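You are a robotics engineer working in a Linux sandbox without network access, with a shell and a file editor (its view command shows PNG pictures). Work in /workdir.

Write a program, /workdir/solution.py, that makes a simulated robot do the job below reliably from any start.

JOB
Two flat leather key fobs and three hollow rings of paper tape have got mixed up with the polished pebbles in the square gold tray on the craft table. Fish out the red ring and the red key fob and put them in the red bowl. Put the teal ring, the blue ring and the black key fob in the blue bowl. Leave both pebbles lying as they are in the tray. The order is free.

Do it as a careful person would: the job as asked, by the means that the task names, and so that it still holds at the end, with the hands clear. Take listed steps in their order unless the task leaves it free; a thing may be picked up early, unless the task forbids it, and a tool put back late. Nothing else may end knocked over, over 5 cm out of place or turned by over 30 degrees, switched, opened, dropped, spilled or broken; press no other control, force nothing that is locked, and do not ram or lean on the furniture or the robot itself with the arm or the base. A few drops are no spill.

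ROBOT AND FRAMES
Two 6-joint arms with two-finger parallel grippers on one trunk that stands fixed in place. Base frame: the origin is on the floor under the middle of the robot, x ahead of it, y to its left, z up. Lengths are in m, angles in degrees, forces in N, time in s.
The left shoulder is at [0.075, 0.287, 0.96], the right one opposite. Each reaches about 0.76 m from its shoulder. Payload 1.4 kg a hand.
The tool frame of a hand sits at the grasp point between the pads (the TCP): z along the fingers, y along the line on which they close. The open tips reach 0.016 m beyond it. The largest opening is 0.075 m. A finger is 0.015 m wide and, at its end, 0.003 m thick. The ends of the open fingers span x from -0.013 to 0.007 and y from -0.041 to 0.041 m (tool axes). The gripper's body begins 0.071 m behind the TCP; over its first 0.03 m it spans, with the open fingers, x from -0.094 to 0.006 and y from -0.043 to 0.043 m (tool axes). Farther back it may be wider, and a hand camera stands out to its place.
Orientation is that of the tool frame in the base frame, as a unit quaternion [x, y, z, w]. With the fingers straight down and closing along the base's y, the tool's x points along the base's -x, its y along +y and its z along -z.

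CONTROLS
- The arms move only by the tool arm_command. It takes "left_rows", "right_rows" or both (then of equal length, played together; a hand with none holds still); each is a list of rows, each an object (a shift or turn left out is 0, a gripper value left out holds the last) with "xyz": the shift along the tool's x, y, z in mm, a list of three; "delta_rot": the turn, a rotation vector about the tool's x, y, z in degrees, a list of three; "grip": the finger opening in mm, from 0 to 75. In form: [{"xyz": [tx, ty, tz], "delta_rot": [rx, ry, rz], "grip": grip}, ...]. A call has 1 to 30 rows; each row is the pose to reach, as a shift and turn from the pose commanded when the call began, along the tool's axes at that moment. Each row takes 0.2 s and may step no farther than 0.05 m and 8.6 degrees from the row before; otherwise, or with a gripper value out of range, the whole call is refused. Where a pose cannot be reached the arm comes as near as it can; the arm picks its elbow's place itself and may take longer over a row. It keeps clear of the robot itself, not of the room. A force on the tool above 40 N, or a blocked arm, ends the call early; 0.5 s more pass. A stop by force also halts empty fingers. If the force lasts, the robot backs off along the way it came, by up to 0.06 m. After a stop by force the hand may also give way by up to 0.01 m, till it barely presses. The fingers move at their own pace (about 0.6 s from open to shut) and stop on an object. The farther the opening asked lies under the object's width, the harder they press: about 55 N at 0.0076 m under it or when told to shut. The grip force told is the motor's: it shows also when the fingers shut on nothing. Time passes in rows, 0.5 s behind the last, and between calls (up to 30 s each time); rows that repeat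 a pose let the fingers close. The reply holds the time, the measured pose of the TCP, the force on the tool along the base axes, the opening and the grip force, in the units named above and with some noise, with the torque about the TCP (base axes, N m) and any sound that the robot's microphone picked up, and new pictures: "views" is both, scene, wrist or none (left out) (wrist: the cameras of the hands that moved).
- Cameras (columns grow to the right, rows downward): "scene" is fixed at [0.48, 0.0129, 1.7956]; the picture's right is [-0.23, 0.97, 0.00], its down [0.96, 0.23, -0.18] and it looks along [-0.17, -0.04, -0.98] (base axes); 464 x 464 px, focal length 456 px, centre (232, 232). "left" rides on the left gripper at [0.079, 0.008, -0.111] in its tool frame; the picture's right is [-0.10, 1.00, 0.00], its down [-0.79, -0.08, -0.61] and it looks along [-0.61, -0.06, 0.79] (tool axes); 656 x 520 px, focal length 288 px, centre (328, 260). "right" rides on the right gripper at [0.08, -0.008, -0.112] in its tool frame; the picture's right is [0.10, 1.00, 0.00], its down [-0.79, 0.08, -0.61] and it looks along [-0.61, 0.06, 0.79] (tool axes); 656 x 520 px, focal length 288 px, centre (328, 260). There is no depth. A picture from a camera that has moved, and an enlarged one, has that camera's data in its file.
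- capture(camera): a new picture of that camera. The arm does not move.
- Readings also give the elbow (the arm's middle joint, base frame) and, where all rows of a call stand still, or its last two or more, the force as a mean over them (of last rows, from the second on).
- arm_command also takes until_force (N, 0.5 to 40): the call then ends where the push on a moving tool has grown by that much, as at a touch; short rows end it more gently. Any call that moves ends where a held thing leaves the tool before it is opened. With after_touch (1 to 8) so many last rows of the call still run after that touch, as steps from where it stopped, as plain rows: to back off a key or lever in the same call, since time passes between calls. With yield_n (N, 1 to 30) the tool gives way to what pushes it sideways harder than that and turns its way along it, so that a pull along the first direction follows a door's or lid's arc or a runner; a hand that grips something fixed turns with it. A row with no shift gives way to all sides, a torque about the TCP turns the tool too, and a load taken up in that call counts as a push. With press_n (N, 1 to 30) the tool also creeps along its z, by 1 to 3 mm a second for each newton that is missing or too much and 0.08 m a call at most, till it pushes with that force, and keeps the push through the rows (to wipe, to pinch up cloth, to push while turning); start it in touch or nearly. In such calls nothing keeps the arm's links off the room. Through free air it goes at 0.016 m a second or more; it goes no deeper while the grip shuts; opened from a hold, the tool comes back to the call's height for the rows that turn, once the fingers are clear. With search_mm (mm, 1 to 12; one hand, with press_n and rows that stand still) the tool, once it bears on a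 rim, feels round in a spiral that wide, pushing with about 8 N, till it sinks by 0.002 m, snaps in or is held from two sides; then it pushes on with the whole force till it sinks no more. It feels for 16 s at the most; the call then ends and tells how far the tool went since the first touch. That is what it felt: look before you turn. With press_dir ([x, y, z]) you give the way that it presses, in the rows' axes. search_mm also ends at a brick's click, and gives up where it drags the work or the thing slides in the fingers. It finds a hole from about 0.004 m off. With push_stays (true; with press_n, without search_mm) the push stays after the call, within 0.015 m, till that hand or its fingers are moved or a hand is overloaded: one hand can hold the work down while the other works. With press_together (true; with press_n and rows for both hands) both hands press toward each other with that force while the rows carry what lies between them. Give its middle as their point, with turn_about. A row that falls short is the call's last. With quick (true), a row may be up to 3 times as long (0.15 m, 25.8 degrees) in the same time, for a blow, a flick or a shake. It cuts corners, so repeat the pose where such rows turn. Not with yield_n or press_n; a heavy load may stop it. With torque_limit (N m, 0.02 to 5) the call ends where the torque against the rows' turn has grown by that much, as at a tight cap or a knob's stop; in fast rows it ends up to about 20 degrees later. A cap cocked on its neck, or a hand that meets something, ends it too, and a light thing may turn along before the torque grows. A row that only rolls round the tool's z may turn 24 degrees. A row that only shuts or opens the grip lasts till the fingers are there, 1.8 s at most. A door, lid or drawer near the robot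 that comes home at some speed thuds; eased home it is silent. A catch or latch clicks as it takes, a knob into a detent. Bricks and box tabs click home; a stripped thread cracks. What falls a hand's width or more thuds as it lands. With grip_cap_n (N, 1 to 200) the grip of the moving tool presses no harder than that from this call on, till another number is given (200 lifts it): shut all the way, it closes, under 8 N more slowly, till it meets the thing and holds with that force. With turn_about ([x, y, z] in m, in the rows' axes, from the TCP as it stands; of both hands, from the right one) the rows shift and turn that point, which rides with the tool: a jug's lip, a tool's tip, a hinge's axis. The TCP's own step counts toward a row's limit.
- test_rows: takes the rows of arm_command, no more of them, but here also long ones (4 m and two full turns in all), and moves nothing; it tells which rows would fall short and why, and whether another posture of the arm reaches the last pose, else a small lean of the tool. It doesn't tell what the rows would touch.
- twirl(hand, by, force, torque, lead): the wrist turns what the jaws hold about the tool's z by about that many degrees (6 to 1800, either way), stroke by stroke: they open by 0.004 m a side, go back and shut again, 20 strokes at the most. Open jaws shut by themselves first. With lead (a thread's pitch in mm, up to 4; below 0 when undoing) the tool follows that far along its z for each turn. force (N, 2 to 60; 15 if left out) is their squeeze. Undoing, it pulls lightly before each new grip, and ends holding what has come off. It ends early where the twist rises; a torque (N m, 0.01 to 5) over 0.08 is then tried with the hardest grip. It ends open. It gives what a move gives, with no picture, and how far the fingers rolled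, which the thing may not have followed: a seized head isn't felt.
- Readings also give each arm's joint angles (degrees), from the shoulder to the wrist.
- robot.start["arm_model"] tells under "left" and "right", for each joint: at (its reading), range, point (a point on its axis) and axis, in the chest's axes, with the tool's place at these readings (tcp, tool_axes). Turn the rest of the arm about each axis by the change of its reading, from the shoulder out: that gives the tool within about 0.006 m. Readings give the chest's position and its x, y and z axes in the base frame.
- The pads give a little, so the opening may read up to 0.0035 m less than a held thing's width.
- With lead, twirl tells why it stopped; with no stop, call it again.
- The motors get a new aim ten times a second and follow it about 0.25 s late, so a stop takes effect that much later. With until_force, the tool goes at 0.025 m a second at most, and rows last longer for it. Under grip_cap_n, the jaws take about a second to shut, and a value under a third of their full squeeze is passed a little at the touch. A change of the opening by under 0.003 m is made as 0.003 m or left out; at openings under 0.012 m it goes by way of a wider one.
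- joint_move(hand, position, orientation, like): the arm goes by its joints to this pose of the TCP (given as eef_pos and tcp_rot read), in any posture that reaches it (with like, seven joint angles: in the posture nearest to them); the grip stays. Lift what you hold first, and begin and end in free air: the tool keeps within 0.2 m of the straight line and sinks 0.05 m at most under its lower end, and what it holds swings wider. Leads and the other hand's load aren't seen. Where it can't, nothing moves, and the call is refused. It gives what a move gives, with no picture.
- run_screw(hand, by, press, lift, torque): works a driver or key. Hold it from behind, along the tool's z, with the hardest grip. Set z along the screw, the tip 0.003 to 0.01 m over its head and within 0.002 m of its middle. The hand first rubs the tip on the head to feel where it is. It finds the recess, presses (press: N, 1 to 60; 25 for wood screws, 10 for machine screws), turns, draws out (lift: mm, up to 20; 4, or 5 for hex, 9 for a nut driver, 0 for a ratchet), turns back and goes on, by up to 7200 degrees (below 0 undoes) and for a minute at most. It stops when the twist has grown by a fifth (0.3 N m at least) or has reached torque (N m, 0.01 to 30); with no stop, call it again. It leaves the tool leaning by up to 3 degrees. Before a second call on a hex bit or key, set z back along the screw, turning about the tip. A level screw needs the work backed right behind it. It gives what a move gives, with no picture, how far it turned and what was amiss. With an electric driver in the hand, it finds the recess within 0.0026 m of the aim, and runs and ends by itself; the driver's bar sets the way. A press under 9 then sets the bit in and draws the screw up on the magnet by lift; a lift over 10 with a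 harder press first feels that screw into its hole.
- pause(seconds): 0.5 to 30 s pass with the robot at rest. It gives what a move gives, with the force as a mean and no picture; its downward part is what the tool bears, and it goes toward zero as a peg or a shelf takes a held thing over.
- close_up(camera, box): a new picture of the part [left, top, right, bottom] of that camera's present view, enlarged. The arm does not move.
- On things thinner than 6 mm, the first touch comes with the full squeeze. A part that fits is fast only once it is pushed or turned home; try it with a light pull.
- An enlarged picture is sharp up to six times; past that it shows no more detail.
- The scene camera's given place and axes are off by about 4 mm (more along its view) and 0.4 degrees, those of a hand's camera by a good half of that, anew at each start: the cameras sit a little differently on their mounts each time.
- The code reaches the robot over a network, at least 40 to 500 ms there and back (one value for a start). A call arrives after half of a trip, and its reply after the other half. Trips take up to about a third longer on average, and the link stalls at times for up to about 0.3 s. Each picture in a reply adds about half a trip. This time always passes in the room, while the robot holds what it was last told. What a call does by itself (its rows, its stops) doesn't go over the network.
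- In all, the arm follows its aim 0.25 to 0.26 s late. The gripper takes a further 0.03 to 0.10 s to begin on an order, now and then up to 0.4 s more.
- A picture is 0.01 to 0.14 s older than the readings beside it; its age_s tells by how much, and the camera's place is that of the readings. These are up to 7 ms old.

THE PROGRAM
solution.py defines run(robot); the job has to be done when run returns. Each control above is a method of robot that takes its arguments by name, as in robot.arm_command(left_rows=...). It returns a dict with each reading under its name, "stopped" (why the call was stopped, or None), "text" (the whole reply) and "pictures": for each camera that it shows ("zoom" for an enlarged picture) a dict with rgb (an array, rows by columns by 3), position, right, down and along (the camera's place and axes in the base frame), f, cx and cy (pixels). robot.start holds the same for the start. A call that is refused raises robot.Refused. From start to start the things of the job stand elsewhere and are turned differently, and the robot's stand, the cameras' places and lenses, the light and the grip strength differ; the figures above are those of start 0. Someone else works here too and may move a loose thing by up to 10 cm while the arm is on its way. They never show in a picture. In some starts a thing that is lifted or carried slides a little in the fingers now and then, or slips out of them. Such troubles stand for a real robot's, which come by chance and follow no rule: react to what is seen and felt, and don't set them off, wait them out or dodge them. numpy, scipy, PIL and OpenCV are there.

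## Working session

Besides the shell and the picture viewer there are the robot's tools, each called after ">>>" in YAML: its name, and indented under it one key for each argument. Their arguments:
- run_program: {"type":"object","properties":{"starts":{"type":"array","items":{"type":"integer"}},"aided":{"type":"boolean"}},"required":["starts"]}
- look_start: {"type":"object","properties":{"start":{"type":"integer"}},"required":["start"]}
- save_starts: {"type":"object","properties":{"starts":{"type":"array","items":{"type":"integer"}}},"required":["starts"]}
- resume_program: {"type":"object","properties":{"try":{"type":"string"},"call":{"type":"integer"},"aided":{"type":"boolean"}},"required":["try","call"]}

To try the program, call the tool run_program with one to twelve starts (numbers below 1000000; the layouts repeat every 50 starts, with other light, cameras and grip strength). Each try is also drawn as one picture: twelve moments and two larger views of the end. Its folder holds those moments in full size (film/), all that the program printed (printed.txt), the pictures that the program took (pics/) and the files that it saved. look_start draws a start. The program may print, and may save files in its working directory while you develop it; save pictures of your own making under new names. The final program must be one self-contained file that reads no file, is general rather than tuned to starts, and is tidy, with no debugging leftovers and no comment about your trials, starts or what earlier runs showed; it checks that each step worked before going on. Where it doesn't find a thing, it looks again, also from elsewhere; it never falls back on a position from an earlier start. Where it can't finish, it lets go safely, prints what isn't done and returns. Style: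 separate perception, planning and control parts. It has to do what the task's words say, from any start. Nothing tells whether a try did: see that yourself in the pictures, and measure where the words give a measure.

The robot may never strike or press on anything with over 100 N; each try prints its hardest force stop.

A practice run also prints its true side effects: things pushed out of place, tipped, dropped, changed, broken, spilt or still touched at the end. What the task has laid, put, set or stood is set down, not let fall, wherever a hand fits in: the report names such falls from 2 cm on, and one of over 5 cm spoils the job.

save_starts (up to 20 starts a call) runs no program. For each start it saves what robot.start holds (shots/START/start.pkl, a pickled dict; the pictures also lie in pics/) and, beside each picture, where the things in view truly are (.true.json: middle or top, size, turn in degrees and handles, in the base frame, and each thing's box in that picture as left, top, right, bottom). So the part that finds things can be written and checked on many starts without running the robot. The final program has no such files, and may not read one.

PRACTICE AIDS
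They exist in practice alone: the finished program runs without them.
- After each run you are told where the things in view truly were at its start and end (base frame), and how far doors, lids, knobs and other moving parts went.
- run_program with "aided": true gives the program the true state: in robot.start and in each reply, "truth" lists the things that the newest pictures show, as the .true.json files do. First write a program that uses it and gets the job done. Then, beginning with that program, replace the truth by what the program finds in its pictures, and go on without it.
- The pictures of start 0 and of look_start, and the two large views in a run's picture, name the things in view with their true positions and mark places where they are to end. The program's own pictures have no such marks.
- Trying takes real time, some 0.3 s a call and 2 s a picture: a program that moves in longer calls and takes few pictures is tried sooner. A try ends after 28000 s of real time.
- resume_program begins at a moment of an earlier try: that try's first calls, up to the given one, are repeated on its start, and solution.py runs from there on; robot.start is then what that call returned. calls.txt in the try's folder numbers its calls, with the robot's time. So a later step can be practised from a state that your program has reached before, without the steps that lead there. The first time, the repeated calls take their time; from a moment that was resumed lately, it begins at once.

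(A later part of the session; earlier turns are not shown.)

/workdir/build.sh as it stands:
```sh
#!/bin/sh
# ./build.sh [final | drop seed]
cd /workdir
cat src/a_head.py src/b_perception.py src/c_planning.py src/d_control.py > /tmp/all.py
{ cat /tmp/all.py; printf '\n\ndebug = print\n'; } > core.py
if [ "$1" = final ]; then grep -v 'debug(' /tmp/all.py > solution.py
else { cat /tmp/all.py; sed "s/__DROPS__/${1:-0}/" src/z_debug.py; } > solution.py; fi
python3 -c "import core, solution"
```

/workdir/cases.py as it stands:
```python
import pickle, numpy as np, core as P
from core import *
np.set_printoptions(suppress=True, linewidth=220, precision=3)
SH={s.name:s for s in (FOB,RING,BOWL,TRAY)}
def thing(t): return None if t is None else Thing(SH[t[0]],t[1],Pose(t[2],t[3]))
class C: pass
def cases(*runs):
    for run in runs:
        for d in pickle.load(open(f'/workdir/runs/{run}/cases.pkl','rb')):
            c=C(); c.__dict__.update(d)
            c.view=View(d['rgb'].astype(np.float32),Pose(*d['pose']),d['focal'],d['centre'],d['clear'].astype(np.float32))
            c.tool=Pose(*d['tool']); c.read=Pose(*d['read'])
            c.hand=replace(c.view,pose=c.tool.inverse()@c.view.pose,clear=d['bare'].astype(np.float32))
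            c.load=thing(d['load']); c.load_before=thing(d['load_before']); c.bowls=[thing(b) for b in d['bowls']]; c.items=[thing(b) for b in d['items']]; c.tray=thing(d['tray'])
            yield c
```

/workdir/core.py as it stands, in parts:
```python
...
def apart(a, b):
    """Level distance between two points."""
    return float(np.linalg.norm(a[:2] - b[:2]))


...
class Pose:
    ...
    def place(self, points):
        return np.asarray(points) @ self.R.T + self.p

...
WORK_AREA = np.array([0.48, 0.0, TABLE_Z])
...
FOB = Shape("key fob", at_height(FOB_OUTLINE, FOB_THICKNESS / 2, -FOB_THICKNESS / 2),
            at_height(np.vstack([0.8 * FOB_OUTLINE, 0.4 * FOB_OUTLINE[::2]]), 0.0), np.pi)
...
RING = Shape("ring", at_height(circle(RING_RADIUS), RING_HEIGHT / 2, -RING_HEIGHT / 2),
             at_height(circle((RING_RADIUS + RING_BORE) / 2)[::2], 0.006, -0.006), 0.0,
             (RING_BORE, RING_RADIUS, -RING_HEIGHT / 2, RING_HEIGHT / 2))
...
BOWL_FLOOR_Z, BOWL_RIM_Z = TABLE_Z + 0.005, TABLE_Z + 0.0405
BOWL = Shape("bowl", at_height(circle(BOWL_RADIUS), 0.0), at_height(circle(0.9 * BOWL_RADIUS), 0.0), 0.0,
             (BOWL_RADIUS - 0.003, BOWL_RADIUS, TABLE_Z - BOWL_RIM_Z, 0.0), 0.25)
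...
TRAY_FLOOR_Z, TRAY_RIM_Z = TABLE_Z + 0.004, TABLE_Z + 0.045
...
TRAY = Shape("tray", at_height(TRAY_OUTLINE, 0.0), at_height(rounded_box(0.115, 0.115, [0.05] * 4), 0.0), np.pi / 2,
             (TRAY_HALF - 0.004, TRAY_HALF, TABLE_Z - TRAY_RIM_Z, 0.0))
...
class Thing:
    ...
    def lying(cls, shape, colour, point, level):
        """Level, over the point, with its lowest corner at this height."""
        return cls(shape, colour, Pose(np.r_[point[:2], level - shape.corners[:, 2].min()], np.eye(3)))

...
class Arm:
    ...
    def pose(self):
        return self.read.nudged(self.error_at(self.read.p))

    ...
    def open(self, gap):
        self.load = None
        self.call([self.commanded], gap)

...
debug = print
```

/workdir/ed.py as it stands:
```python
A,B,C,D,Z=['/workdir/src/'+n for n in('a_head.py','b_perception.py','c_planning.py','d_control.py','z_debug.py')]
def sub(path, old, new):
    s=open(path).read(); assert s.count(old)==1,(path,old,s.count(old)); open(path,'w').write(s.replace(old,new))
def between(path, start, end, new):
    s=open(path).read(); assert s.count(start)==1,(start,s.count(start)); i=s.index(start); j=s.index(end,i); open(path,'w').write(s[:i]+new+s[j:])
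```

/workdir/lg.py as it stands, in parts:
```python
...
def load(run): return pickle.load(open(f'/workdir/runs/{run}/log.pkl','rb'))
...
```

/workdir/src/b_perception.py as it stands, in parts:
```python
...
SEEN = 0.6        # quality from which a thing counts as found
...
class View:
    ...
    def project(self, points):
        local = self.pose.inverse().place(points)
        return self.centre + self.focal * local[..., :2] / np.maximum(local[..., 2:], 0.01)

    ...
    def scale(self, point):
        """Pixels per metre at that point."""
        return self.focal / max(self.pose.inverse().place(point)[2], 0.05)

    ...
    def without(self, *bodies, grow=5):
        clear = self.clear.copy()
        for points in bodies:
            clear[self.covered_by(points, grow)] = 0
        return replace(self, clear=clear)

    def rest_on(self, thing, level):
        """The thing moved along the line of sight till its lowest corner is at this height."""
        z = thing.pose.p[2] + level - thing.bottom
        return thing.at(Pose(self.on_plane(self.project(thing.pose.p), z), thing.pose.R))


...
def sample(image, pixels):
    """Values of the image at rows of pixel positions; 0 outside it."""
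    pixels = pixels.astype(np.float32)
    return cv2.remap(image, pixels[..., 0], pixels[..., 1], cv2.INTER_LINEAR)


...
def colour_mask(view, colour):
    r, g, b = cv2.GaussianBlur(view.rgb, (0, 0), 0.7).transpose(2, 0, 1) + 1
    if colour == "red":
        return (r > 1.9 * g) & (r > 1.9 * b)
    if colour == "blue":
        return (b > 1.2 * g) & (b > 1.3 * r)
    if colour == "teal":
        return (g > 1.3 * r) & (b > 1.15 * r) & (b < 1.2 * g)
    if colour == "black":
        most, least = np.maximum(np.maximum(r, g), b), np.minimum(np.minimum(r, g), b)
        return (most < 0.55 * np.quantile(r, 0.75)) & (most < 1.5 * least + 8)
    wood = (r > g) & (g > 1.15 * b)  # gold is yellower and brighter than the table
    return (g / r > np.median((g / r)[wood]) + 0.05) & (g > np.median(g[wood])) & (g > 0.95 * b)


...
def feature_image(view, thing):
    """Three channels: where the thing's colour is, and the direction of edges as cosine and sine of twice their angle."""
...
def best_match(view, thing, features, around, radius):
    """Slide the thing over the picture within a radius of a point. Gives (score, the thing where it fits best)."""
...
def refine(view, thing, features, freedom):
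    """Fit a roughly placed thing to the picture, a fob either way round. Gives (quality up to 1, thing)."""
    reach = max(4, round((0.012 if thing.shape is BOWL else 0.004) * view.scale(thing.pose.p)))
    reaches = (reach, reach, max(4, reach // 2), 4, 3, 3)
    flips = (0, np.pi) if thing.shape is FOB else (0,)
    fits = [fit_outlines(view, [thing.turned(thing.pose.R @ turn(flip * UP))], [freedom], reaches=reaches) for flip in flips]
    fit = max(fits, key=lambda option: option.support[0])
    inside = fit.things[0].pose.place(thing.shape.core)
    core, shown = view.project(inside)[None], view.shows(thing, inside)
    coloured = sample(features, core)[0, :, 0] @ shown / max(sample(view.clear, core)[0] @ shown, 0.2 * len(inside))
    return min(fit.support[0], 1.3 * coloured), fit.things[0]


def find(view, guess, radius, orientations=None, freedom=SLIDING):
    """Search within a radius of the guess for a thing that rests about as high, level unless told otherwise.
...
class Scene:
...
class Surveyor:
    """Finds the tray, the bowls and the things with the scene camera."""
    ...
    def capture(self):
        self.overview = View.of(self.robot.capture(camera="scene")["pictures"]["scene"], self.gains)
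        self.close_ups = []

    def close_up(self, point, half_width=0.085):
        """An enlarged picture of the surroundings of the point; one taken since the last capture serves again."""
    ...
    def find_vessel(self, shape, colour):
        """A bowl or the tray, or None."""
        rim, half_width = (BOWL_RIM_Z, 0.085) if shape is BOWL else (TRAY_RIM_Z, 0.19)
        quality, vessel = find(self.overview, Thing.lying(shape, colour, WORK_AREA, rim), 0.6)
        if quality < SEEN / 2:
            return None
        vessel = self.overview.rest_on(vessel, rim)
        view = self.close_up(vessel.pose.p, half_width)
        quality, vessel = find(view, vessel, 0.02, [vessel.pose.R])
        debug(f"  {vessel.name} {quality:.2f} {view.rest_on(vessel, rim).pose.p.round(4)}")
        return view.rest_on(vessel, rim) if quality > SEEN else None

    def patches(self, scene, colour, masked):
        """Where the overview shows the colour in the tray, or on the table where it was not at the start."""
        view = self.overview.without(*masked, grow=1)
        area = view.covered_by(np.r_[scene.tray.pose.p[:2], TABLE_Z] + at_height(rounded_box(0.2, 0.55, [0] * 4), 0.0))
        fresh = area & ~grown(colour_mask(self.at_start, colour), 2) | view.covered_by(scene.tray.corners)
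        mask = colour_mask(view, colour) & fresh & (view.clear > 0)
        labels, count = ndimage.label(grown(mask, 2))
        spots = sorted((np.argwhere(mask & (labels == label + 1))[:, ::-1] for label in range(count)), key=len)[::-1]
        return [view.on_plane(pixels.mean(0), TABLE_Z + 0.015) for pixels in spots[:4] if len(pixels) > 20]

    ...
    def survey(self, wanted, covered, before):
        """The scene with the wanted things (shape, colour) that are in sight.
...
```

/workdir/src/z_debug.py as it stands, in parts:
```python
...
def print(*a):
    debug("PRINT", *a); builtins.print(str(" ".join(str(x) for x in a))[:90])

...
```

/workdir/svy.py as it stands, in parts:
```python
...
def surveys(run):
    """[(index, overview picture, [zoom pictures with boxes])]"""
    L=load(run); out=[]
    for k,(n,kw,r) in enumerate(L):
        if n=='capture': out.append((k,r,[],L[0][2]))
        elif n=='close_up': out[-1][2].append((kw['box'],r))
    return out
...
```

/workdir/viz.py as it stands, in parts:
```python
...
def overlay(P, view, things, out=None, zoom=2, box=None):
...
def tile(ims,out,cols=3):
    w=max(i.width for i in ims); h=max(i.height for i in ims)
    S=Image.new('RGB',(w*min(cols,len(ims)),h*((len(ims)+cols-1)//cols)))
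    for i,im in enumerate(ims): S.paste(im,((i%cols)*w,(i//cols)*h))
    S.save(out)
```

```bash
cd /workdir && cat > t24.py <<'E'
# tray and bowls in start pictures: stage qualities
from cases import *; import svy, sys, json, os
from viz import *
P.debug=lambda *a:None
for n in sys.argv[1:]:
    s=pickle.load(open(f'shots/{n}/start.pkl','rb')); T=json.load(open(f'shots/{n}/pics/000_scene.true.json'))['things']
    sv=Surveyor(svy.Cam((0,s,[],s))); tr=[t for t in T if 'tray' in t['name']]
    if not tr: continue
    mid=np.array(tr[0]['centre'])
    q1,t1=find(sv.overview,Thing.lying(TRAY,'gold',WORK_AREA,TRAY_RIM_Z),0.6); t1=sv.overview.rest_on(t1,TRAY_RIM_Z)
    v=sv.close_up(t1.pose.p,0.19); q2,t2=find(v,t1,0.02,[t1.pose.R])
    col=[sample(feature_image(w,t),w.project(t.pose.place(TRAY.core))[None])[0,:,0].mean() for w,t in((sv.overview,t1),(v,t2))]
    print(n,f"q {q1:.2f} {q2:.2f} col {col[0]:.2f} {col[1]:.2f} d {1e3*apart(t1.pose.p,mid):.0f} {1e3*apart(v.rest_on(t2,TRAY_RIM_Z).pose.p,mid):.0f}",flush=True)
E
(python3 t24.py $(seq 0 19) $(seq 50 69) > /tmp/o1 2>&1 & python3 t24.py $(seq 100 119) $(seq 70150 70169) > /tmp/o2 2>&1; wait); cat /tmp/o1 /tmp/o2 | sort -k4 -n | head -16; echo; cat /tmp/o1 /tmp/o2 | sort -k3 -n | head -8; grep -h 'gold tray' runs/*/debug.txt | awk '{print $3}' | sort | uniq -c; cat viz.py
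```

```text
2 q 0.48 0.23 col 0.55 0.59 d 24 33
16 q 0.95 0.39 col 0.83 0.93 d 8 26
9 q 0.72 0.41 col 0.70 0.37 d 9 8
115 q 0.97 0.56 col 1.00 1.00 d 9 9
51 q 0.81 0.57 col 0.75 0.75 d 8 8
70169 q 0.92 0.57 col 0.72 0.90 d 3 20
53 q 0.73 0.61 col 0.63 0.63 d 6 7
69 q 0.88 0.67 col 0.99 1.00 d 7 6
59 q 0.97 0.68 col 0.75 0.75 d 11 11
60 q 0.81 0.69 col 0.89 0.85 d 13 13
105 q 0.95 0.70 col 1.00 1.00 d 10 10
70162 q 0.97 0.70 col 0.96 0.54 d 3 3
70163 q 0.77 0.71 col 0.75 0.76 d 2 2
13 q 1.00 0.76 col 0.96 0.98 d 12 12
100 q 0.81 0.77 col 0.81 0.69 d 4 4
5 q 0.86 0.78 col 0.76 0.77 d 12 12

2 q 0.48 0.23 col 0.55 0.59 d 24 33
9 q 0.72 0.41 col 0.70 0.37 d 9 8
53 q 0.73 0.61 col 0.63 0.63 d 6 7
70163 q 0.77 0.71 col 0.75 0.76 d 2 2
7 q 0.80 0.84 col 0.95 0.92 d 3 3
100 q 0.81 0.77 col 0.81 0.69 d 4 4
51 q 0.81 0.57 col 0.75 0.75 d 8 8
60 q 0.81 0.69 col 0.89 0.85 d 13 13
      4 0.00
      1 0.22
      1 0.27
      1 0.67
      1 0.75
      1 0.78
      1 0.80
      3 0.81
      1 0.83
      5 0.84
      1 0.86
      3 0.87
      8 0.88
      3 0.89
      7 0.91
      4 0.92
      7 0.94
      6 0.95
     28 0.97
     52 0.98
      1 0.99
    135 1.00
from PIL import Image, ImageDraw
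import numpy as np
def overlay(P, view, things, out=None, zoom=2, box=None):
    im=Image.fromarray(view.rgb.clip(0,255).astype(np.uint8)).resize((view.rgb.shape[1]*zoom,view.rgb.shape[0]*zoom),Image.BICUBIC)
    d=ImageDraw.Draw(im)
    for t in things:
        pts,n=P.model_edges(view,t); px=view.project(pts)
        off,found,ins=P.find_edges(view,P.contrast_image(view,t.shape),px,n,3)
        ins=ins&view.shows(t,pts); found=found&ins
        for (x,y),o,f,s in zip((px+.5)*zoom,off,found,ins):
            c=(0,255,0) if f and abs(o)<1.5 else ((255,255,255) if s else (90,90,90))
            d.ellipse((x-1.5,y-1.5,x+1.5,y+1.5),fill=c)
    if box: im=im.crop([int(b*zoom) for b in box])
    if out: im.save(out)
    return im
def tile(ims,out,cols=3):
    w=max(i.width for i in ims); h=max(i.height for i in ims)
    S=Image.new('RGB',(w*min(cols,len(ims)),h*((len(ims)+cols-1)//cols)))
    for i,im in enumerate(ims): S.paste(im,((i%cols)*w,(i//cols)*h))
    S.save(out)
```

```bash
cd /workdir && cat > t25.py <<'E'
from cases import *; import svy, sys, json, os
from viz import *
P.debug=lambda *a:None; ims=[]
for n in sys.argv[1:]:
    s=pickle.load(open(f'shots/{n}/start.pkl','rb')); sv=Surveyor(svy.Cam((0,s,[],s)))
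    q1,t1=find(sv.overview,Thing.lying(TRAY,'gold',WORK_AREA,TRAY_RIM_Z),0.6); t1=sv.overview.rest_on(t1,TRAY_RIM_Z)
    v=sv.close_up(t1.pose.p,0.19); q2,t2=find(v,t1,0.02,[t1.pose.R])
    im=overlay(P,v,[t2],zoom=1); ImageDraw.Draw(im).text((5,5),f"{n} {q1:.2f} {q2:.2f}"); ims.append(im)
tile(ims,'/tmp/a.png',4)
E
python3 t25.py 2 16 9 115 70169 69 59 105 70162 53 60 13; grep -l 'gold tray 0\.[67]' runs/*/debug.txt
```

```text
runs/005_start2/debug.txt
runs/007_start8/debug.txt
runs/010_start16/debug.txt
```

View /tmp/a.png

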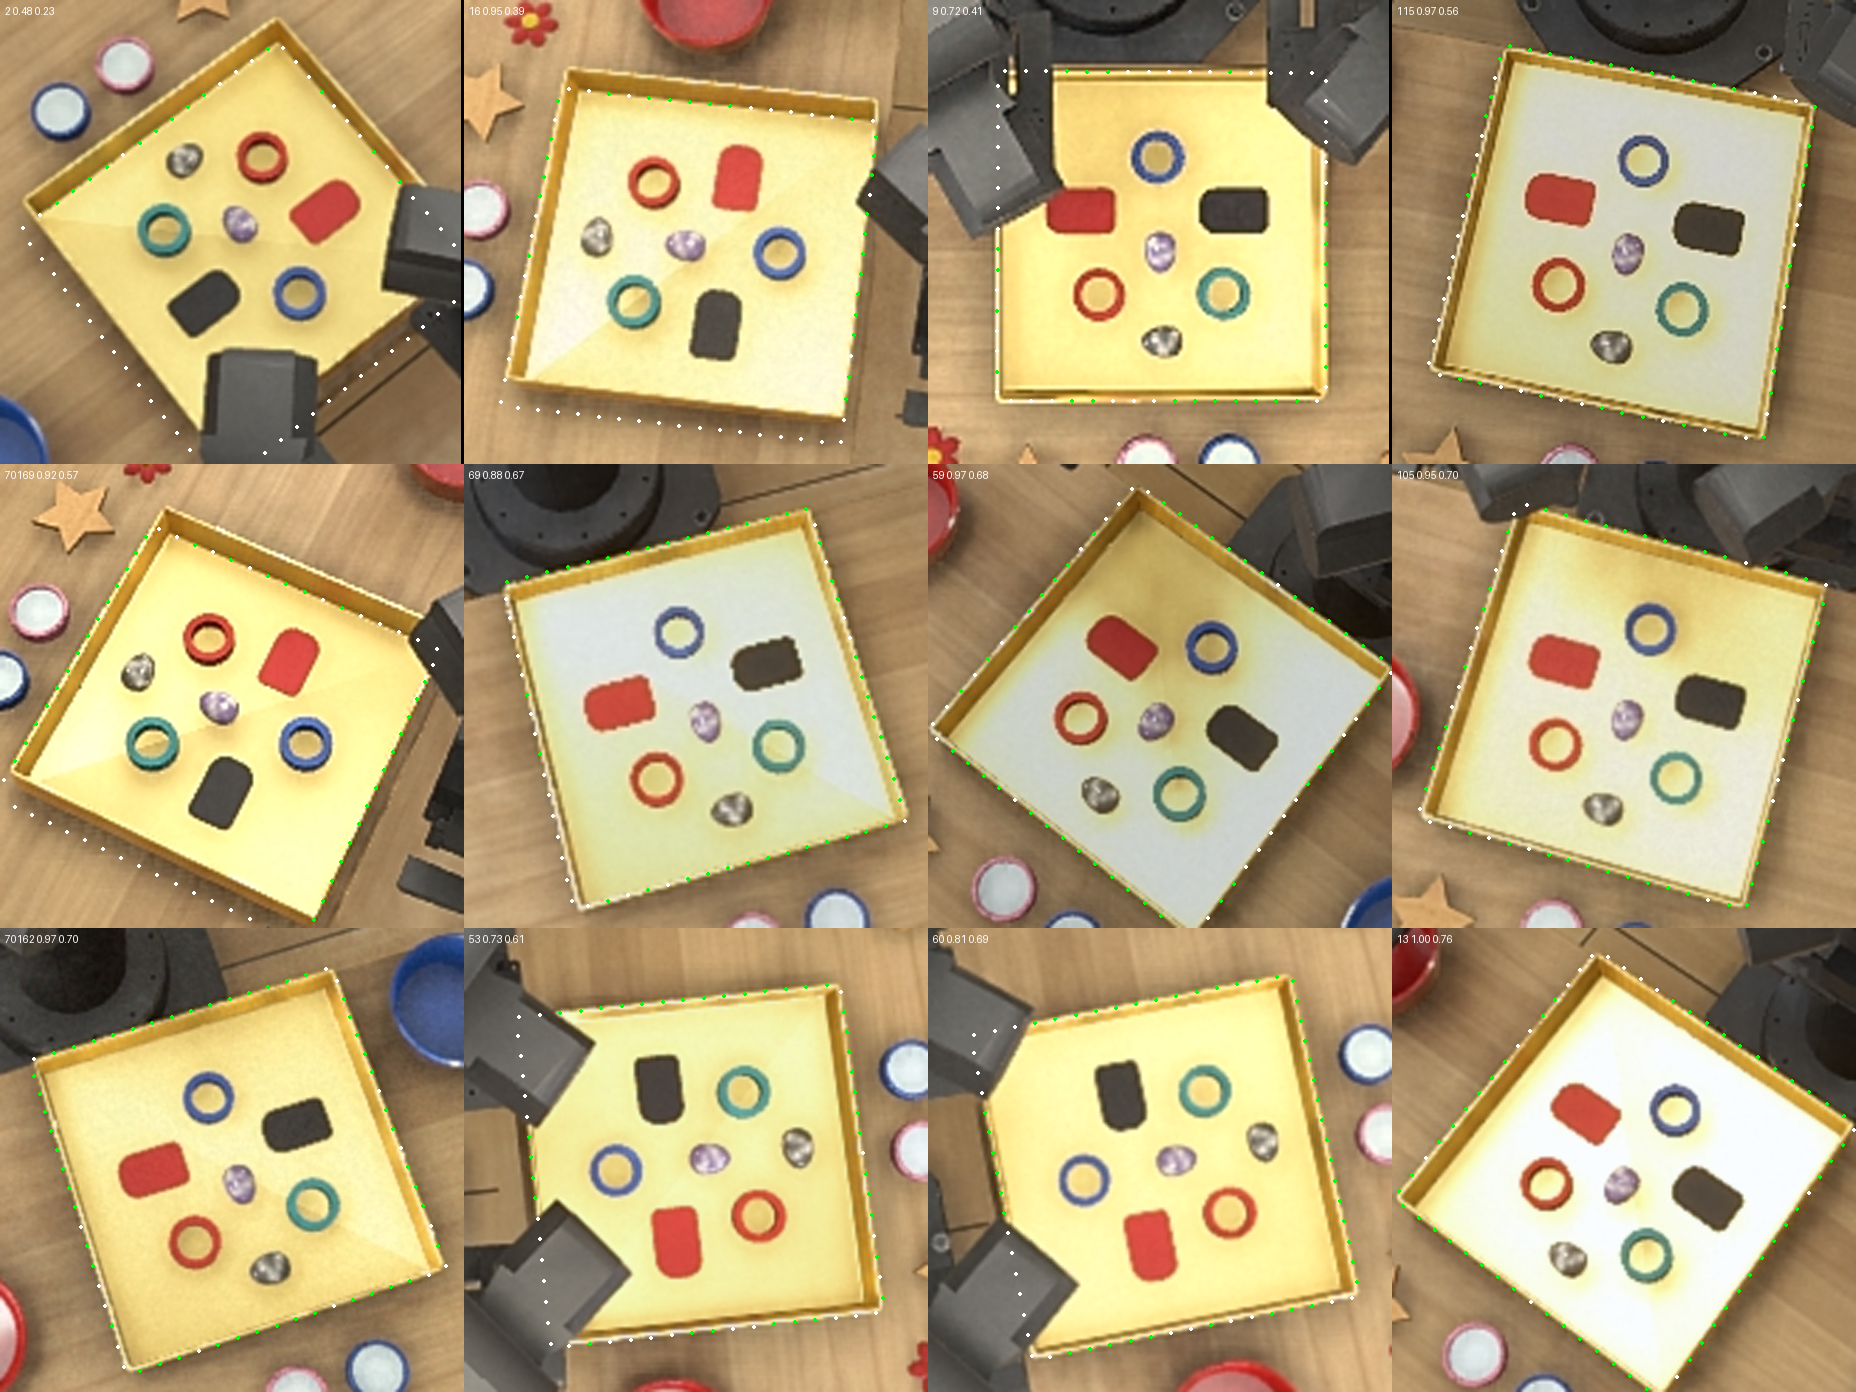

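```bash
cd /workdir && sed -n '/^def find_edges/,/return offset/p' src/b_perception.py; python3 - <<'E'
from ed import *
sub(B,'''    reach = max(4, round((0.012 if thing.shape is BOWL else 0.004) * view.scale(thing.pose.p)))
''','''    reach = max(4, round({TRAY: 0.03, BOWL: 0.012}.get(thing.shape, 0.004) * view.scale(thing.pose.p)))
''')
sub(B,'''    wood = (r > g) & (g > 1.15 * b)  # gold is yellower and brighter than the table
    return (g / r > np.median((g / r)[wood]) + 0.05) & (g > np.median(g[wood])) & (g > 0.95 * b)
''','''    yellowish = g > 0.855 * r  # gold is yellower and brighter than the table, and white where it glares
    return yellowish & (g > np.median(g[~yellowish])) & (g > 0.85 * b)
''')
E
./build.sh 0
(python3 t24.py $(seq 0 19) $(seq 50 69) > /tmp/o1 2>&1 & python3 t24.py $(seq 100 119) $(seq 70150 70169) > /tmp/o2 2>&1; wait); cat /tmp/o1 /tmp/o2 | sort -k4 -n | head -16; echo; cat /tmp/o1 /tmp/o2 | sort -k3 -n | head -8; echo; cat /tmp/o1 /tmp/o2 | awk '($9-$10)^2>4'
```

```text
def find_edges(view, image, pixels, normals, reach):
    """A steep, near edge of a contrast image along each normal. Gives (offset in pixels, edge found, spot is clear)."""
    steps = np.arange(-reach - 2, reach + 2.1, 0.5)
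    spots = pixels[:, None] + steps[None, :, None] * normals[:, None]
    clear = sample(view.clear, spots)
    slopes = ndimage.gaussian_filter1d(sample(image, spots), 1.5, axis=1, order=1)
    slope = np.maximum(slopes[..., 0], 0) + np.linalg.norm(slopes[..., 1:], axis=2)
    slope[ndimage.minimum_filter1d(clear, 7, axis=1) < 0.99] = 0
    peaks = np.where(slope == ndimage.maximum_filter1d(slope, 3, axis=1), slope, 0) / (1 + (steps / reach) ** 2 * 3)
    peak = peaks[:, 4:-4].argmax(1) + 4
    before, top, after = (slope[np.arange(len(peak)), peak + k] for k in (-1, 0, 1))
    usable = clear[:, len(steps) // 2] > 0.99
    found = usable & (top > 2) & (top >= before) & (top >= after)
    offset = steps[peak] + 0.25 * np.clip((before - after) / np.minimum(before - 2 * top + after, -1e-6), -2, 2)
    return offset, found, usable
9 q 0.72 0.36 col 0.75 0.72 d 9 12
51 q 0.81 0.54 col 0.75 0.75 d 8 7
53 q 0.73 0.55 col 0.63 0.63 d 6 6
115 q 1.00 0.59 col 1.00 1.00 d 9 9
2 q 0.59 0.63 col 0.47 0.48 d 7 8
16 q 0.97 0.66 col 0.89 0.89 d 8 8
69 q 0.88 0.66 col 1.00 1.00 d 7 8
70163 q 0.77 0.67 col 0.75 0.77 d 2 2
59 q 0.98 0.68 col 0.84 0.85 d 11 11
105 q 0.95 0.69 col 1.00 1.00 d 10 10
60 q 0.81 0.69 col 0.89 0.89 d 13 13
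100 q 0.81 0.75 col 0.87 0.88 d 4 4
5 q 0.86 0.77 col 0.76 0.77 d 12 12
56 q 0.92 0.77 col 1.00 1.00 d 11 11
70162 q 0.97 0.77 col 0.98 1.00 d 3 3
114 q 0.92 0.81 col 0.96 0.99 d 3 3

2 q 0.59 0.63 col 0.47 0.48 d 7 8
9 q 0.72 0.36 col 0.75 0.72 d 9 12
53 q 0.73 0.55 col 0.63 0.63 d 6 6
70163 q 0.77 0.67 col 0.75 0.77 d 2 2
7 q 0.80 0.83 col 1.00 1.00 d 3 3
100 q 0.81 0.75 col 0.87 0.88 d 4 4
51 q 0.81 0.54 col 0.75 0.75 d 8 7
60 q 0.81 0.69 col 0.89 0.89 d 13 13

9 q 0.72 0.36 col 0.75 0.72 d 9 12
```

```bash
cd /workdir && python3 - <<'E'
from ed import *
between(B,'        vessel = self.overview.rest_on(vessel, rim)\n','    def patches(','''        vessel = self.overview.rest_on(vessel, rim)
        view = self.close_up(vessel.pose.p, half_width)
        closer_quality, closer = find(view, vessel, 0.02, [vessel.pose.R])
        debug(f"  {vessel.name} {closer_quality:.2f} {view.rest_on(closer, rim).pose.p.round(4)} first {quality:.2f}")
        return view.rest_on(closer, rim) if closer_quality > SEEN else vessel if quality > SEEN else None

''')
E
./build.sh 0; cat > t26.py <<'E'
# bowls in start pictures
from cases import *; import svy, sys, json, os
from viz import *
P.debug=lambda *a:None
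for n in sys.argv[1:]:
    s=pickle.load(open(f'shots/{n}/start.pkl','rb')); T=json.load(open(f'shots/{n}/pics/000_scene.true.json'))['things']
    sv=Surveyor(svy.Cam((0,s,[],s))); tray=sv.find_vessel(TRAY,'gold'); off=tray.pose.p-np.array([t for t in T if 'tray' in t['name']][0]['centre'])
    for c,t in (('red',T[1]),('blue',T[3])):
        mid=np.array(t['centre'])+off
        q1,t1=find(sv.overview,Thing.lying(BOWL,c,WORK_AREA,BOWL_RIM_Z),0.6); t1=sv.overview.rest_on(t1,BOWL_RIM_Z)
        v=sv.close_up(t1.pose.p); q2,t2=find(v,t1,0.02,[t1.pose.R]); d=1e3*apart(v.rest_on(t2,BOWL_RIM_Z).pose.p,mid)
        print(n,c,f"q {q1:.2f} {q2:.2f} d {1e3*apart(t1.pose.p,mid):.0f} {d:.0f}",flush=True)
        if q1<0.8 or d>5:
            w=sv.close_up(np.r_[mid[:2],.84],0.12); im=overlay(P,w,[t1],zoom=1).resize((232,232)); ImageDraw.Draw(im).text((5,5),f"{n} {q1:.2f} {d:.0f}"); im.save(f'/tmp/bw/{n}{c}.png')
E
rm -rf /tmp/bw; mkdir /tmp/bw; (python3 t26.py $(seq 0 19) $(seq 50 69) > /tmp/o1 2>&1 & python3 t26.py $(seq 100 119) $(seq 70150 70169) > /tmp/o2 2>&1; wait); cat /tmp/o1 /tmp/o2 | awk '$4<0.8||$8>5'; python3 -c "
from viz import *; import glob
tile([Image.open(f) for f in sorted(glob.glob('/tmp/bw/*'))],'/tmp/a.png',8)"
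```

```text
8 red q 0.41 0.00 d 788 791
8 blue q 0.66 0.31 d 1 2
10 red q 0.75 0.17 d 1 1
10 blue q 0.56 0.39 d 2 2
13 red q 0.00 0.00 d 638 638
15 red q 0.00 0.00 d 589 589
19 red q 0.00 0.00 d 662 663
50 red q 0.00 0.00 d 547 547
58 red q 0.38 0.08 d 799 802
58 blue q 0.50 0.27 d 2 1
61 blue q 0.69 0.53 d 2 2
109 red q 0.31 0.00 d 775 770
109 blue q 0.75 0.44 d 1 2
113 red q 0.67 0.02 d 3 2
119 red q 0.70 0.00 d 2 2
70155 red q 0.78 0.19 d 2 2
70158 red q 0.00 0.00 d 608 607
70165 red q 0.78 0.11 d 4 4
```

View /tmp/a.png

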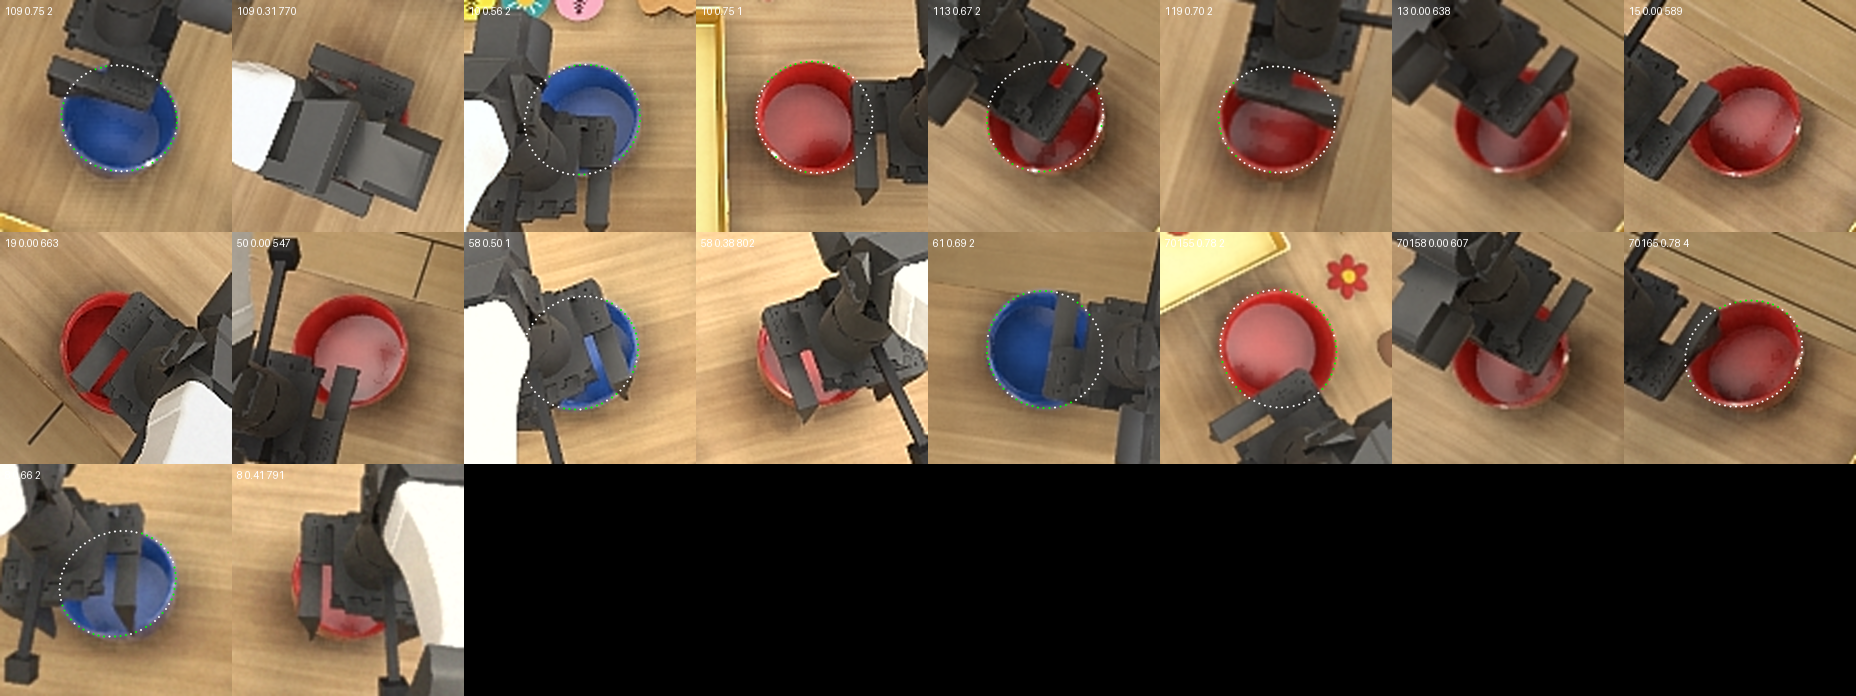

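```bash
cd /workdir && cat > t27.py <<'E'
from cases import *; import svy, sys, glob, os
P.debug=lambda *a:None
def margins(sv,tag):
    out=[]
    for c in ('red','blue'):
        g=Thing.lying(BOWL,c,WORK_AREA,BOWL_RIM_Z); f=feature_image(sv.overview,g)
        s,t=best_match(sv.overview,g,f,g.pose.p,0.6); s2,t2=best_match(sv.overview,t,f,t.pose.p,0.012)
        col=sample(f,sv.overview.project(t2.pose.place(BOWL.core))[None])[0,:,0].mean()
        v=sv.overview.without(t.corners,grow=6); s3,t3=best_match(v,g,feature_image(v,g),g.pose.p,0.6)
        out.append(f"{c} {s:.2f} rematch {s2:.2f} col {col:.2f} next {s3:.2f} at {t3.pose.p[:2].round(2)}")
    print(tag,' | '.join(out))
for run in sorted(os.listdir('runs')):
    if run[:3] in ('005','006','007','008','009','010') and os.path.exists(f'runs/{run}/log.pkl'):
        S=svy.surveys(run)[0]; sv=Surveyor(svy.Cam(S)); sv.capture(); margins(sv,run)
for n in (15,50):
    s=pickle.load(open(f'shots/{n}/start.pkl','rb')); margins(Surveyor(svy.Cam((0,s,[],s))),n)
E
python3 t27.py
```

```text
005_start0 red 1.52 rematch 1.63 col 0.80 next 0.97 at [0.49 0.24] | blue 1.93 rematch 1.96 col 0.99 next 0.75 at [ 0.36 -0.29]
005_start19 red 1.12 rematch 1.78 col 0.95 next 0.80 at [0.59 0.37] | blue 1.25 rematch 1.94 col 0.98 next 0.57 at [ 0.46 -0.28]
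005_start2 red 1.20 rematch 1.80 col 0.95 next 0.87 at [0.5  0.25] | blue 1.74 rematch 1.95 col 0.98 next 0.67 at [ 0.5  -0.34]
006_start1 red 1.30 rematch 1.69 col 0.89 next 0.89 at [0.38 0.28] | blue 1.78 rematch 1.96 col 0.99 next 0.73 at [ 0.48 -0.34]
006_start3 red 1.47 rematch 1.82 col 0.97 next 0.95 at [0.44 0.33] | blue 1.67 rematch 1.95 col 0.98 next 0.70 at [ 0.44 -0.23]
006_start4 red 1.37 rematch 1.76 col 0.93 next 0.95 at [0.45 0.26] | blue 1.71 rematch 1.94 col 0.97 next 0.80 at [ 0.47 -0.31]
006_start5 red 1.65 rematch 1.82 col 0.97 next 0.95 at [0.43 0.31] | blue 1.63 rematch 1.93 col 0.95 next 0.82 at [ 0.49 -0.23]
006_start6 red 1.52 rematch 1.82 col 0.98 next 0.98 at [0.48 0.18] | blue 1.95 rematch 1.95 col 0.99 next 0.77 at [ 0.53 -0.27]
006_start7 red 1.26 rematch 1.84 col 0.97 next 0.97 at [0.59 0.17] | blue 1.89 rematch 1.96 col 0.99 next 0.60 at [ 0.46 -0.33]
007_start10 red 1.73 rematch 1.79 col 0.95 next 0.97 at [0.53 0.3 ] | blue 1.90 rematch 1.95 col 0.98 next 0.84 at [ 0.5  -0.22]
007_start8 red 1.72 rematch 1.85 col 0.96 next 0.96 at [0.47 0.3 ] | blue 1.87 rematch 1.94 col 0.98 next 0.84 at [ 0.47 -0.31]
007_start9 red 1.79 rematch 1.82 col 0.92 next 0.98 at [0.46 0.27] | blue 1.91 rematch 1.92 col 0.96 next 0.90 at [ 0.43 -0.3 ]
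008_start10 red 1.73 rematch 1.79 col 0.95 next 0.97 at [0.53 0.3 ] | blue 1.90 rematch 1.95 col 0.98 next 0.84 at [ 0.5  -0.22]
008_start9 red 1.79 rematch 1.82 col 0.92 next 0.98 at [0.46 0.27] | blue 1.91 rematch 1.92 col 0.96 next 0.90 at [ 0.43 -0.3 ]
009_start11 red 1.67 rematch 1.79 col 0.93 next 0.97 at [0.45 0.26] | blue 1.81 rematch 1.93 col 0.97 next 0.87 at [ 0.47 -0.29]
009_start12 red 1.38 rematch 1.79 col 0.96 next 0.94 at [0.4  0.28] | blue 1.71 rematch 1.93 col 0.99 next 0.74 at [ 0.54 -0.22]
009_start13 red 1.20 rematch 1.71 col 0.87 next 0.85 at [0.5  0.34] | blue 1.63 rematch 1.95 col 0.98 next 0.69 at [ 0.45 -0.28]
009_start14 red 1.44 rematch 1.80 col 0.96 next 0.98 at [0.48 0.18] | blue 1.93 rematch 1.96 col 0.99 next 0.79 at [ 0.44 -0.28]
010_start12 red 1.38 rematch 1.79 col 0.96 next 0.94 at [0.4  0.28] | blue 1.71 rematch 1.93 col 0.99 next 0.74 at [ 0.54 -0.22]
010_start15 red 1.21 rematch 1.69 col 0.84 next 0.89 at [0.43 0.34] | blue 1.74 rematch 1.96 col 0.98 next 0.69 at [ 0.39 -0.24]
010_start16 red 1.14 rematch 1.77 col 0.94 next 0.83 at [0.46 0.3 ] | blue 1.56 rematch 1.95 col 0.98 next 0.60 at [ 0.54 -0.21]
010_start17 red 1.37 rematch 1.84 col 0.93 next 0.92 at [0.44 0.22] | blue 1.64 rematch 1.94 col 0.98 next 0.72 at [ 0.5  -0.25]
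010_start18 red 1.26 rematch 1.64 col 0.85 next 0.85 at [0.53 0.19] | blue 1.62 rematch 1.95 col 0.99 next 0.70 at [ 0.46 -0.29]
15 red 0.89 rematch 0.98 col 0.00 next 0.89 at [ 0.39 -0.25] | blue 1.74 rematch 1.96 col 0.99 next 0.50 at [ 0.4  -0.25]
50 red 0.94 rematch 0.98 col 0.00 next 0.89 at [ 0.37 -0.29] | blue 1.86 rematch 1.97 col 0.99 next 0.48 at [ 0.37 -0.05]
```

```bash
cd /workdir && python3 - <<'E'
from ed import *
sub(B,'''        quality, vessel = find(self.overview, Thing.lying(shape, colour, WORK_AREA, rim), 0.6)
''','''        guesses = [Thing.lying(shape, colour, WORK_AREA + (0, y, 0), rim) for y in (-0.3, 0.0, 0.3)]
        quality, vessel = max((find(self.overview, guess, 0.3) for guess in guesses), key=lambda option: option[0])
''')
E
./build.sh 0; cat > t28.py <<'E'
# all logged surveys again: compare with what was found then
from cases import *; import svy, sys, os, re, time
lines=[]
P.debug=lambda *a:lines.append(' '.join(map(str,a)))
W=[(FOB,'red'),(RING,'red'),(FOB,'black'),(RING,'teal'),(RING,'blue')]
for run in sys.argv[1:]:
    S=svy.surveys(run)
    for s in (S[0],S[-1]):
        lines.clear(); t=time.process_time(); sc=Surveyor(svy.Cam(s)).survey(W,[] if s is S[0] else [f'{c} {h.name}' for h,c in W],Scene())
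        print(run,s[0],' '.join(re.sub(r' \[.*?\]| tilt 0|key fob|first ','',l).replace('  ',' ') for l in lines[:-1]),'peb',len(sc.pebbles),f'{time.process_time()-t:.1f}s',flush=True)
E
(python3 t28.py 005_start{0,2,19} 006_start{1,3,4,5,6,7} 007_start8 > /tmp/o1 2>&1 & python3 t28.py 008_start{9,10} 009_start{11,12,13,14} 010_start{15,16,17,18} > /tmp/o2 2>&1; wait); cat /tmp/o1 /tmp/o2
```

```text
005_start0 3  gold tray 0.98 1.00  red bowl 1.00 0.99  blue bowl 1.00 1.00  red ring 1.00  teal ring 1.00  blue ring 0.99  red 1.00  black 1.00 peb 2 2.0s
005_start0 173  gold tray 0.98 1.00  red bowl 0.97 0.99  blue bowl 1.00 1.00  red ring 0.95  teal ring 0.90  blue ring 0.91  red 0.96  black 0.52 peb 2 3.3s
005_start2 3  gold tray 0.95 0.98  red bowl 1.00 1.00  blue bowl 1.00 1.00  red ring 0.97  teal ring 0.97  blue ring 0.98  red 1.00  black 1.00 peb 2 1.9s
005_start2 164  gold tray 0.94 1.00  red bowl 1.00 1.00  blue bowl 1.00 1.00  red ring 0.96  teal ring 0.96  blue ring 0.94  red 0.00   black 0.56 peb 2 3.4s
005_start19 3  gold tray 1.00 1.00  red bowl 0.95 1.00  blue bowl 1.00 1.00  red ring 0.97  teal ring 0.97  blue ring 0.94  red 1.00  black 1.00 peb 2 2.0s
005_start19 192  gold tray 1.00 1.00  red bowl 0.98 1.00  blue bowl 1.00 1.00  red ring 0.94  teal ring 0.88  blue ring 0.48  red 0.98  black 0.52 peb 2 3.3s
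006_start1 3  gold tray 1.00 1.00  red bowl 0.97 1.00  blue bowl 1.00 1.00  red ring 0.92  teal ring 0.92  blue ring 0.95  red 1.00  black 1.00 peb 2 2.0s
006_start1 189  gold tray 1.00 1.00  red bowl 0.97 1.00  blue bowl 1.00 1.00  red ring 0.97  teal ring 0.76  blue ring 0.97  red 0.95  black 0.53 peb 2 2.8s
006_start3 3  gold tray 1.00 0.97  red bowl 0.98 1.00  blue bowl 1.00 1.00  red ring 0.91  teal ring 0.94  blue ring 0.99  red 1.00  black 1.00 peb 2 1.8s
006_start3 175  gold tray 0.98 0.97  red bowl 0.95 1.00  blue bowl 1.00 1.00  red ring 0.95  teal ring 0.93  blue ring 0.90  red 1.00  black 0.45 peb 2 2.9s
006_start4 3  gold tray 1.00 1.00  red bowl 0.97 1.00  blue bowl 1.00 1.00  red ring 1.00  teal ring 1.00  blue ring 1.00  red 1.00  black 1.00 peb 2 1.7s
006_start4 171  gold tray 1.00 1.00  red bowl 1.00 1.00  blue bowl 1.00 1.00  red ring 0.93  teal ring 0.88  blue ring 0.90  red 0.98  black 0.26 peb 2 2.9s
006_start5 3  gold tray 1.00 0.98  red bowl 0.89 1.00  blue bowl 1.00 1.00  red ring 0.88  teal ring 0.85  blue ring 1.00  red 1.00  black 1.00 peb 2 2.1s
006_start5 366  gold tray 0.98 1.00  red bowl 0.92 1.00  blue bowl 1.00 1.00  red ring 0.94  teal ring 0.85  blue ring 0.94  red 1.00  black 0.55 peb 2 3.1s
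006_start6 3  gold tray 1.00 1.00  red bowl 0.91 1.00  blue bowl 1.00 1.00  red ring 1.00  teal ring 0.92  blue ring 1.00  red 1.00  black 1.00 peb 2 1.9s
006_start6 177  gold tray 0.98 1.00  red bowl 1.00 1.00  blue bowl 1.00 1.00  red ring 0.94  teal ring 0.92  blue ring 0.90  red 0.98  black 0.21 peb 2 3.1s
006_start7 3  gold tray 1.00 0.94  red bowl 1.00 1.00  blue bowl 1.00 1.00  red ring 0.93  teal ring 0.95  blue ring 0.87  red 1.00  black 1.00 peb 2 1.8s
006_start7 270  gold tray 1.00 0.97  red bowl 1.00 1.00  blue bowl 1.00 1.00  red ring 0.94  teal ring 0.76  blue ring 0.92  red 0.98  black 0.50 peb 2 2.8s
007_start8 3  gold tray 1.00 1.00  red bowl 0.98 1.00  blue bowl 1.00 1.00  red ring 0.99  teal ring 0.98  blue ring 0.96  red 1.00  black 1.00 peb 2 1.8s
007_start8 332  gold tray 0.97 1.00  red bowl 1.00 1.00  blue bowl 1.00 1.00  red ring 0.93  teal ring 0.70  blue ring 0.94  red 0.49  black 0.61 peb 2 3.4s
008_start9 3  gold tray 0.95 0.97  red bowl 1.00 1.00  blue bowl 1.00 1.00  red ring 1.00  teal ring 0.86  blue ring 1.00  red 1.00  black 1.00 peb 2 1.8s
008_start9 311  gold tray 0.89 1.00  red bowl 0.98 1.00  blue bowl 1.00 1.00  red ring 0.97  teal ring 0.92  blue ring 0.77  red 0.98  black 0.53 peb 2 3.0s
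008_start10 3  gold tray 0.98 1.00  red bowl 1.00 1.00  blue bowl 1.00 1.00  red ring 0.97  teal ring 0.97  blue ring 0.95  red 1.00  black 1.00 peb 2 1.7s
008_start10 312  gold tray 0.98 1.00  red bowl 1.00 1.00  blue bowl 1.00 1.00  red ring 0.95  teal ring 0.88  blue ring 0.00   red 0.91  black 0.33 peb 2 2.7s
009_start11 3  gold tray 0.98 1.00  red bowl 1.00 1.00  blue bowl 1.00 1.00  red ring 0.90  teal ring 0.84  blue ring 1.00  red 1.00  black 1.00 peb 2 5.4s
009_start11 370  gold tray 0.98 1.00  red bowl 1.00 1.00  blue bowl 1.00 1.00  red ring 0.94  teal ring 0.79  blue ring 0.68  red 1.00  black 0.81 peb 2 3.1s
009_start12 3  gold tray 1.00 1.00  red bowl 0.98 1.00  blue bowl 1.00 1.00  red ring 0.86  teal ring 0.85  blue ring 0.94  red 1.00  black 1.00 peb 2 1.8s
009_start12 362  gold tray 1.00 1.00  red bowl 1.00 1.00  blue bowl 1.00 1.00  red ring 0.24  teal ring 0.92  blue ring 0.92  red 0.86  black 0.48 peb 2 3.2s
009_start13 3  gold tray 1.00 0.95  red bowl 0.97 1.00  blue bowl 1.00 1.00  red ring 0.94  teal ring 0.94  blue ring 0.96  red 1.00  black 1.00 peb 2 1.8s
009_start13 305  gold tray 1.00 1.00  red bowl 0.95 1.00  blue bowl 1.00 1.00  red ring 0.97  teal ring 0.81  blue ring 0.93  red 0.00   black 0.55 peb 2 2.8s
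009_start14 3  gold tray 1.00 1.00  red bowl 0.97 1.00  blue bowl 1.00 1.00  red ring 0.89  teal ring 0.86  blue ring 1.00  red 1.00  black 1.00 peb 2 1.8s
009_start14 294  gold tray 1.00 1.00  red bowl 0.98 1.00  blue bowl 1.00 1.00  red ring 0.93  teal ring 0.76  blue ring 0.94  red 1.00  black 0.65 peb 2 3.3s
010_start15 3  gold tray 1.00 1.00  red bowl 0.98 1.00  blue bowl 1.00 1.00  red ring 0.91  teal ring 1.00  blue ring 0.92  red 1.00  black 1.00 peb 2 1.9s
010_start15 391  gold tray 1.00 1.00  red bowl 0.97 1.00  blue bowl 1.00 1.00  red ring 0.32  teal ring 0.95  blue ring 0.94  red 0.36  black 0.44 peb 2 3.5s
010_start16 3  gold tray 0.94 0.95  red bowl 0.97 1.00  blue bowl 1.00 1.00  red ring 0.97  teal ring 0.97  blue ring 0.97  red 1.00  black 1.00 peb 2 1.8s
010_start16 325  gold tray 0.94 0.95  red bowl 0.97 0.98  blue bowl 1.00 1.00  red ring 0.99  teal ring 0.93  blue ring 0.93  red 0.46  black 0.58 peb 2 3.2s
010_start17 3  gold tray 1.00 0.95  red bowl 1.00 1.00  blue bowl 1.00 0.97  red ring 0.92  teal ring 0.90  blue ring 0.93  red 1.00  black 1.00 peb 2 2.0s
010_start17 342  gold tray 1.00 0.98  red bowl 1.00 1.00  blue bowl 1.00 0.98  red ring 0.86  teal ring 0.54  blue ring 0.00   red 1.00  black 0.89 peb 2 3.1s
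010_start18 3  gold tray 1.00 1.00  red bowl 0.96 1.00  blue bowl 1.00 0.95  red ring 0.94  teal ring 0.96  blue ring 0.94  red 1.00  black 1.00 peb 2 2.2s
010_start18 333  gold tray 1.00 1.00  red bowl 0.99 0.98  blue bowl 1.00 1.00  red ring 0.28  teal ring 0.99  blue ring 0.99  red 0.72  black 0.55 peb 2 3.9s
```

```bash
cd /workdir && ./build.sh 0 && grep -n '^DROPS\|^RESUME' solution.py
```

```text
1596:DROPS = 0
1597:RESUME = ""
```

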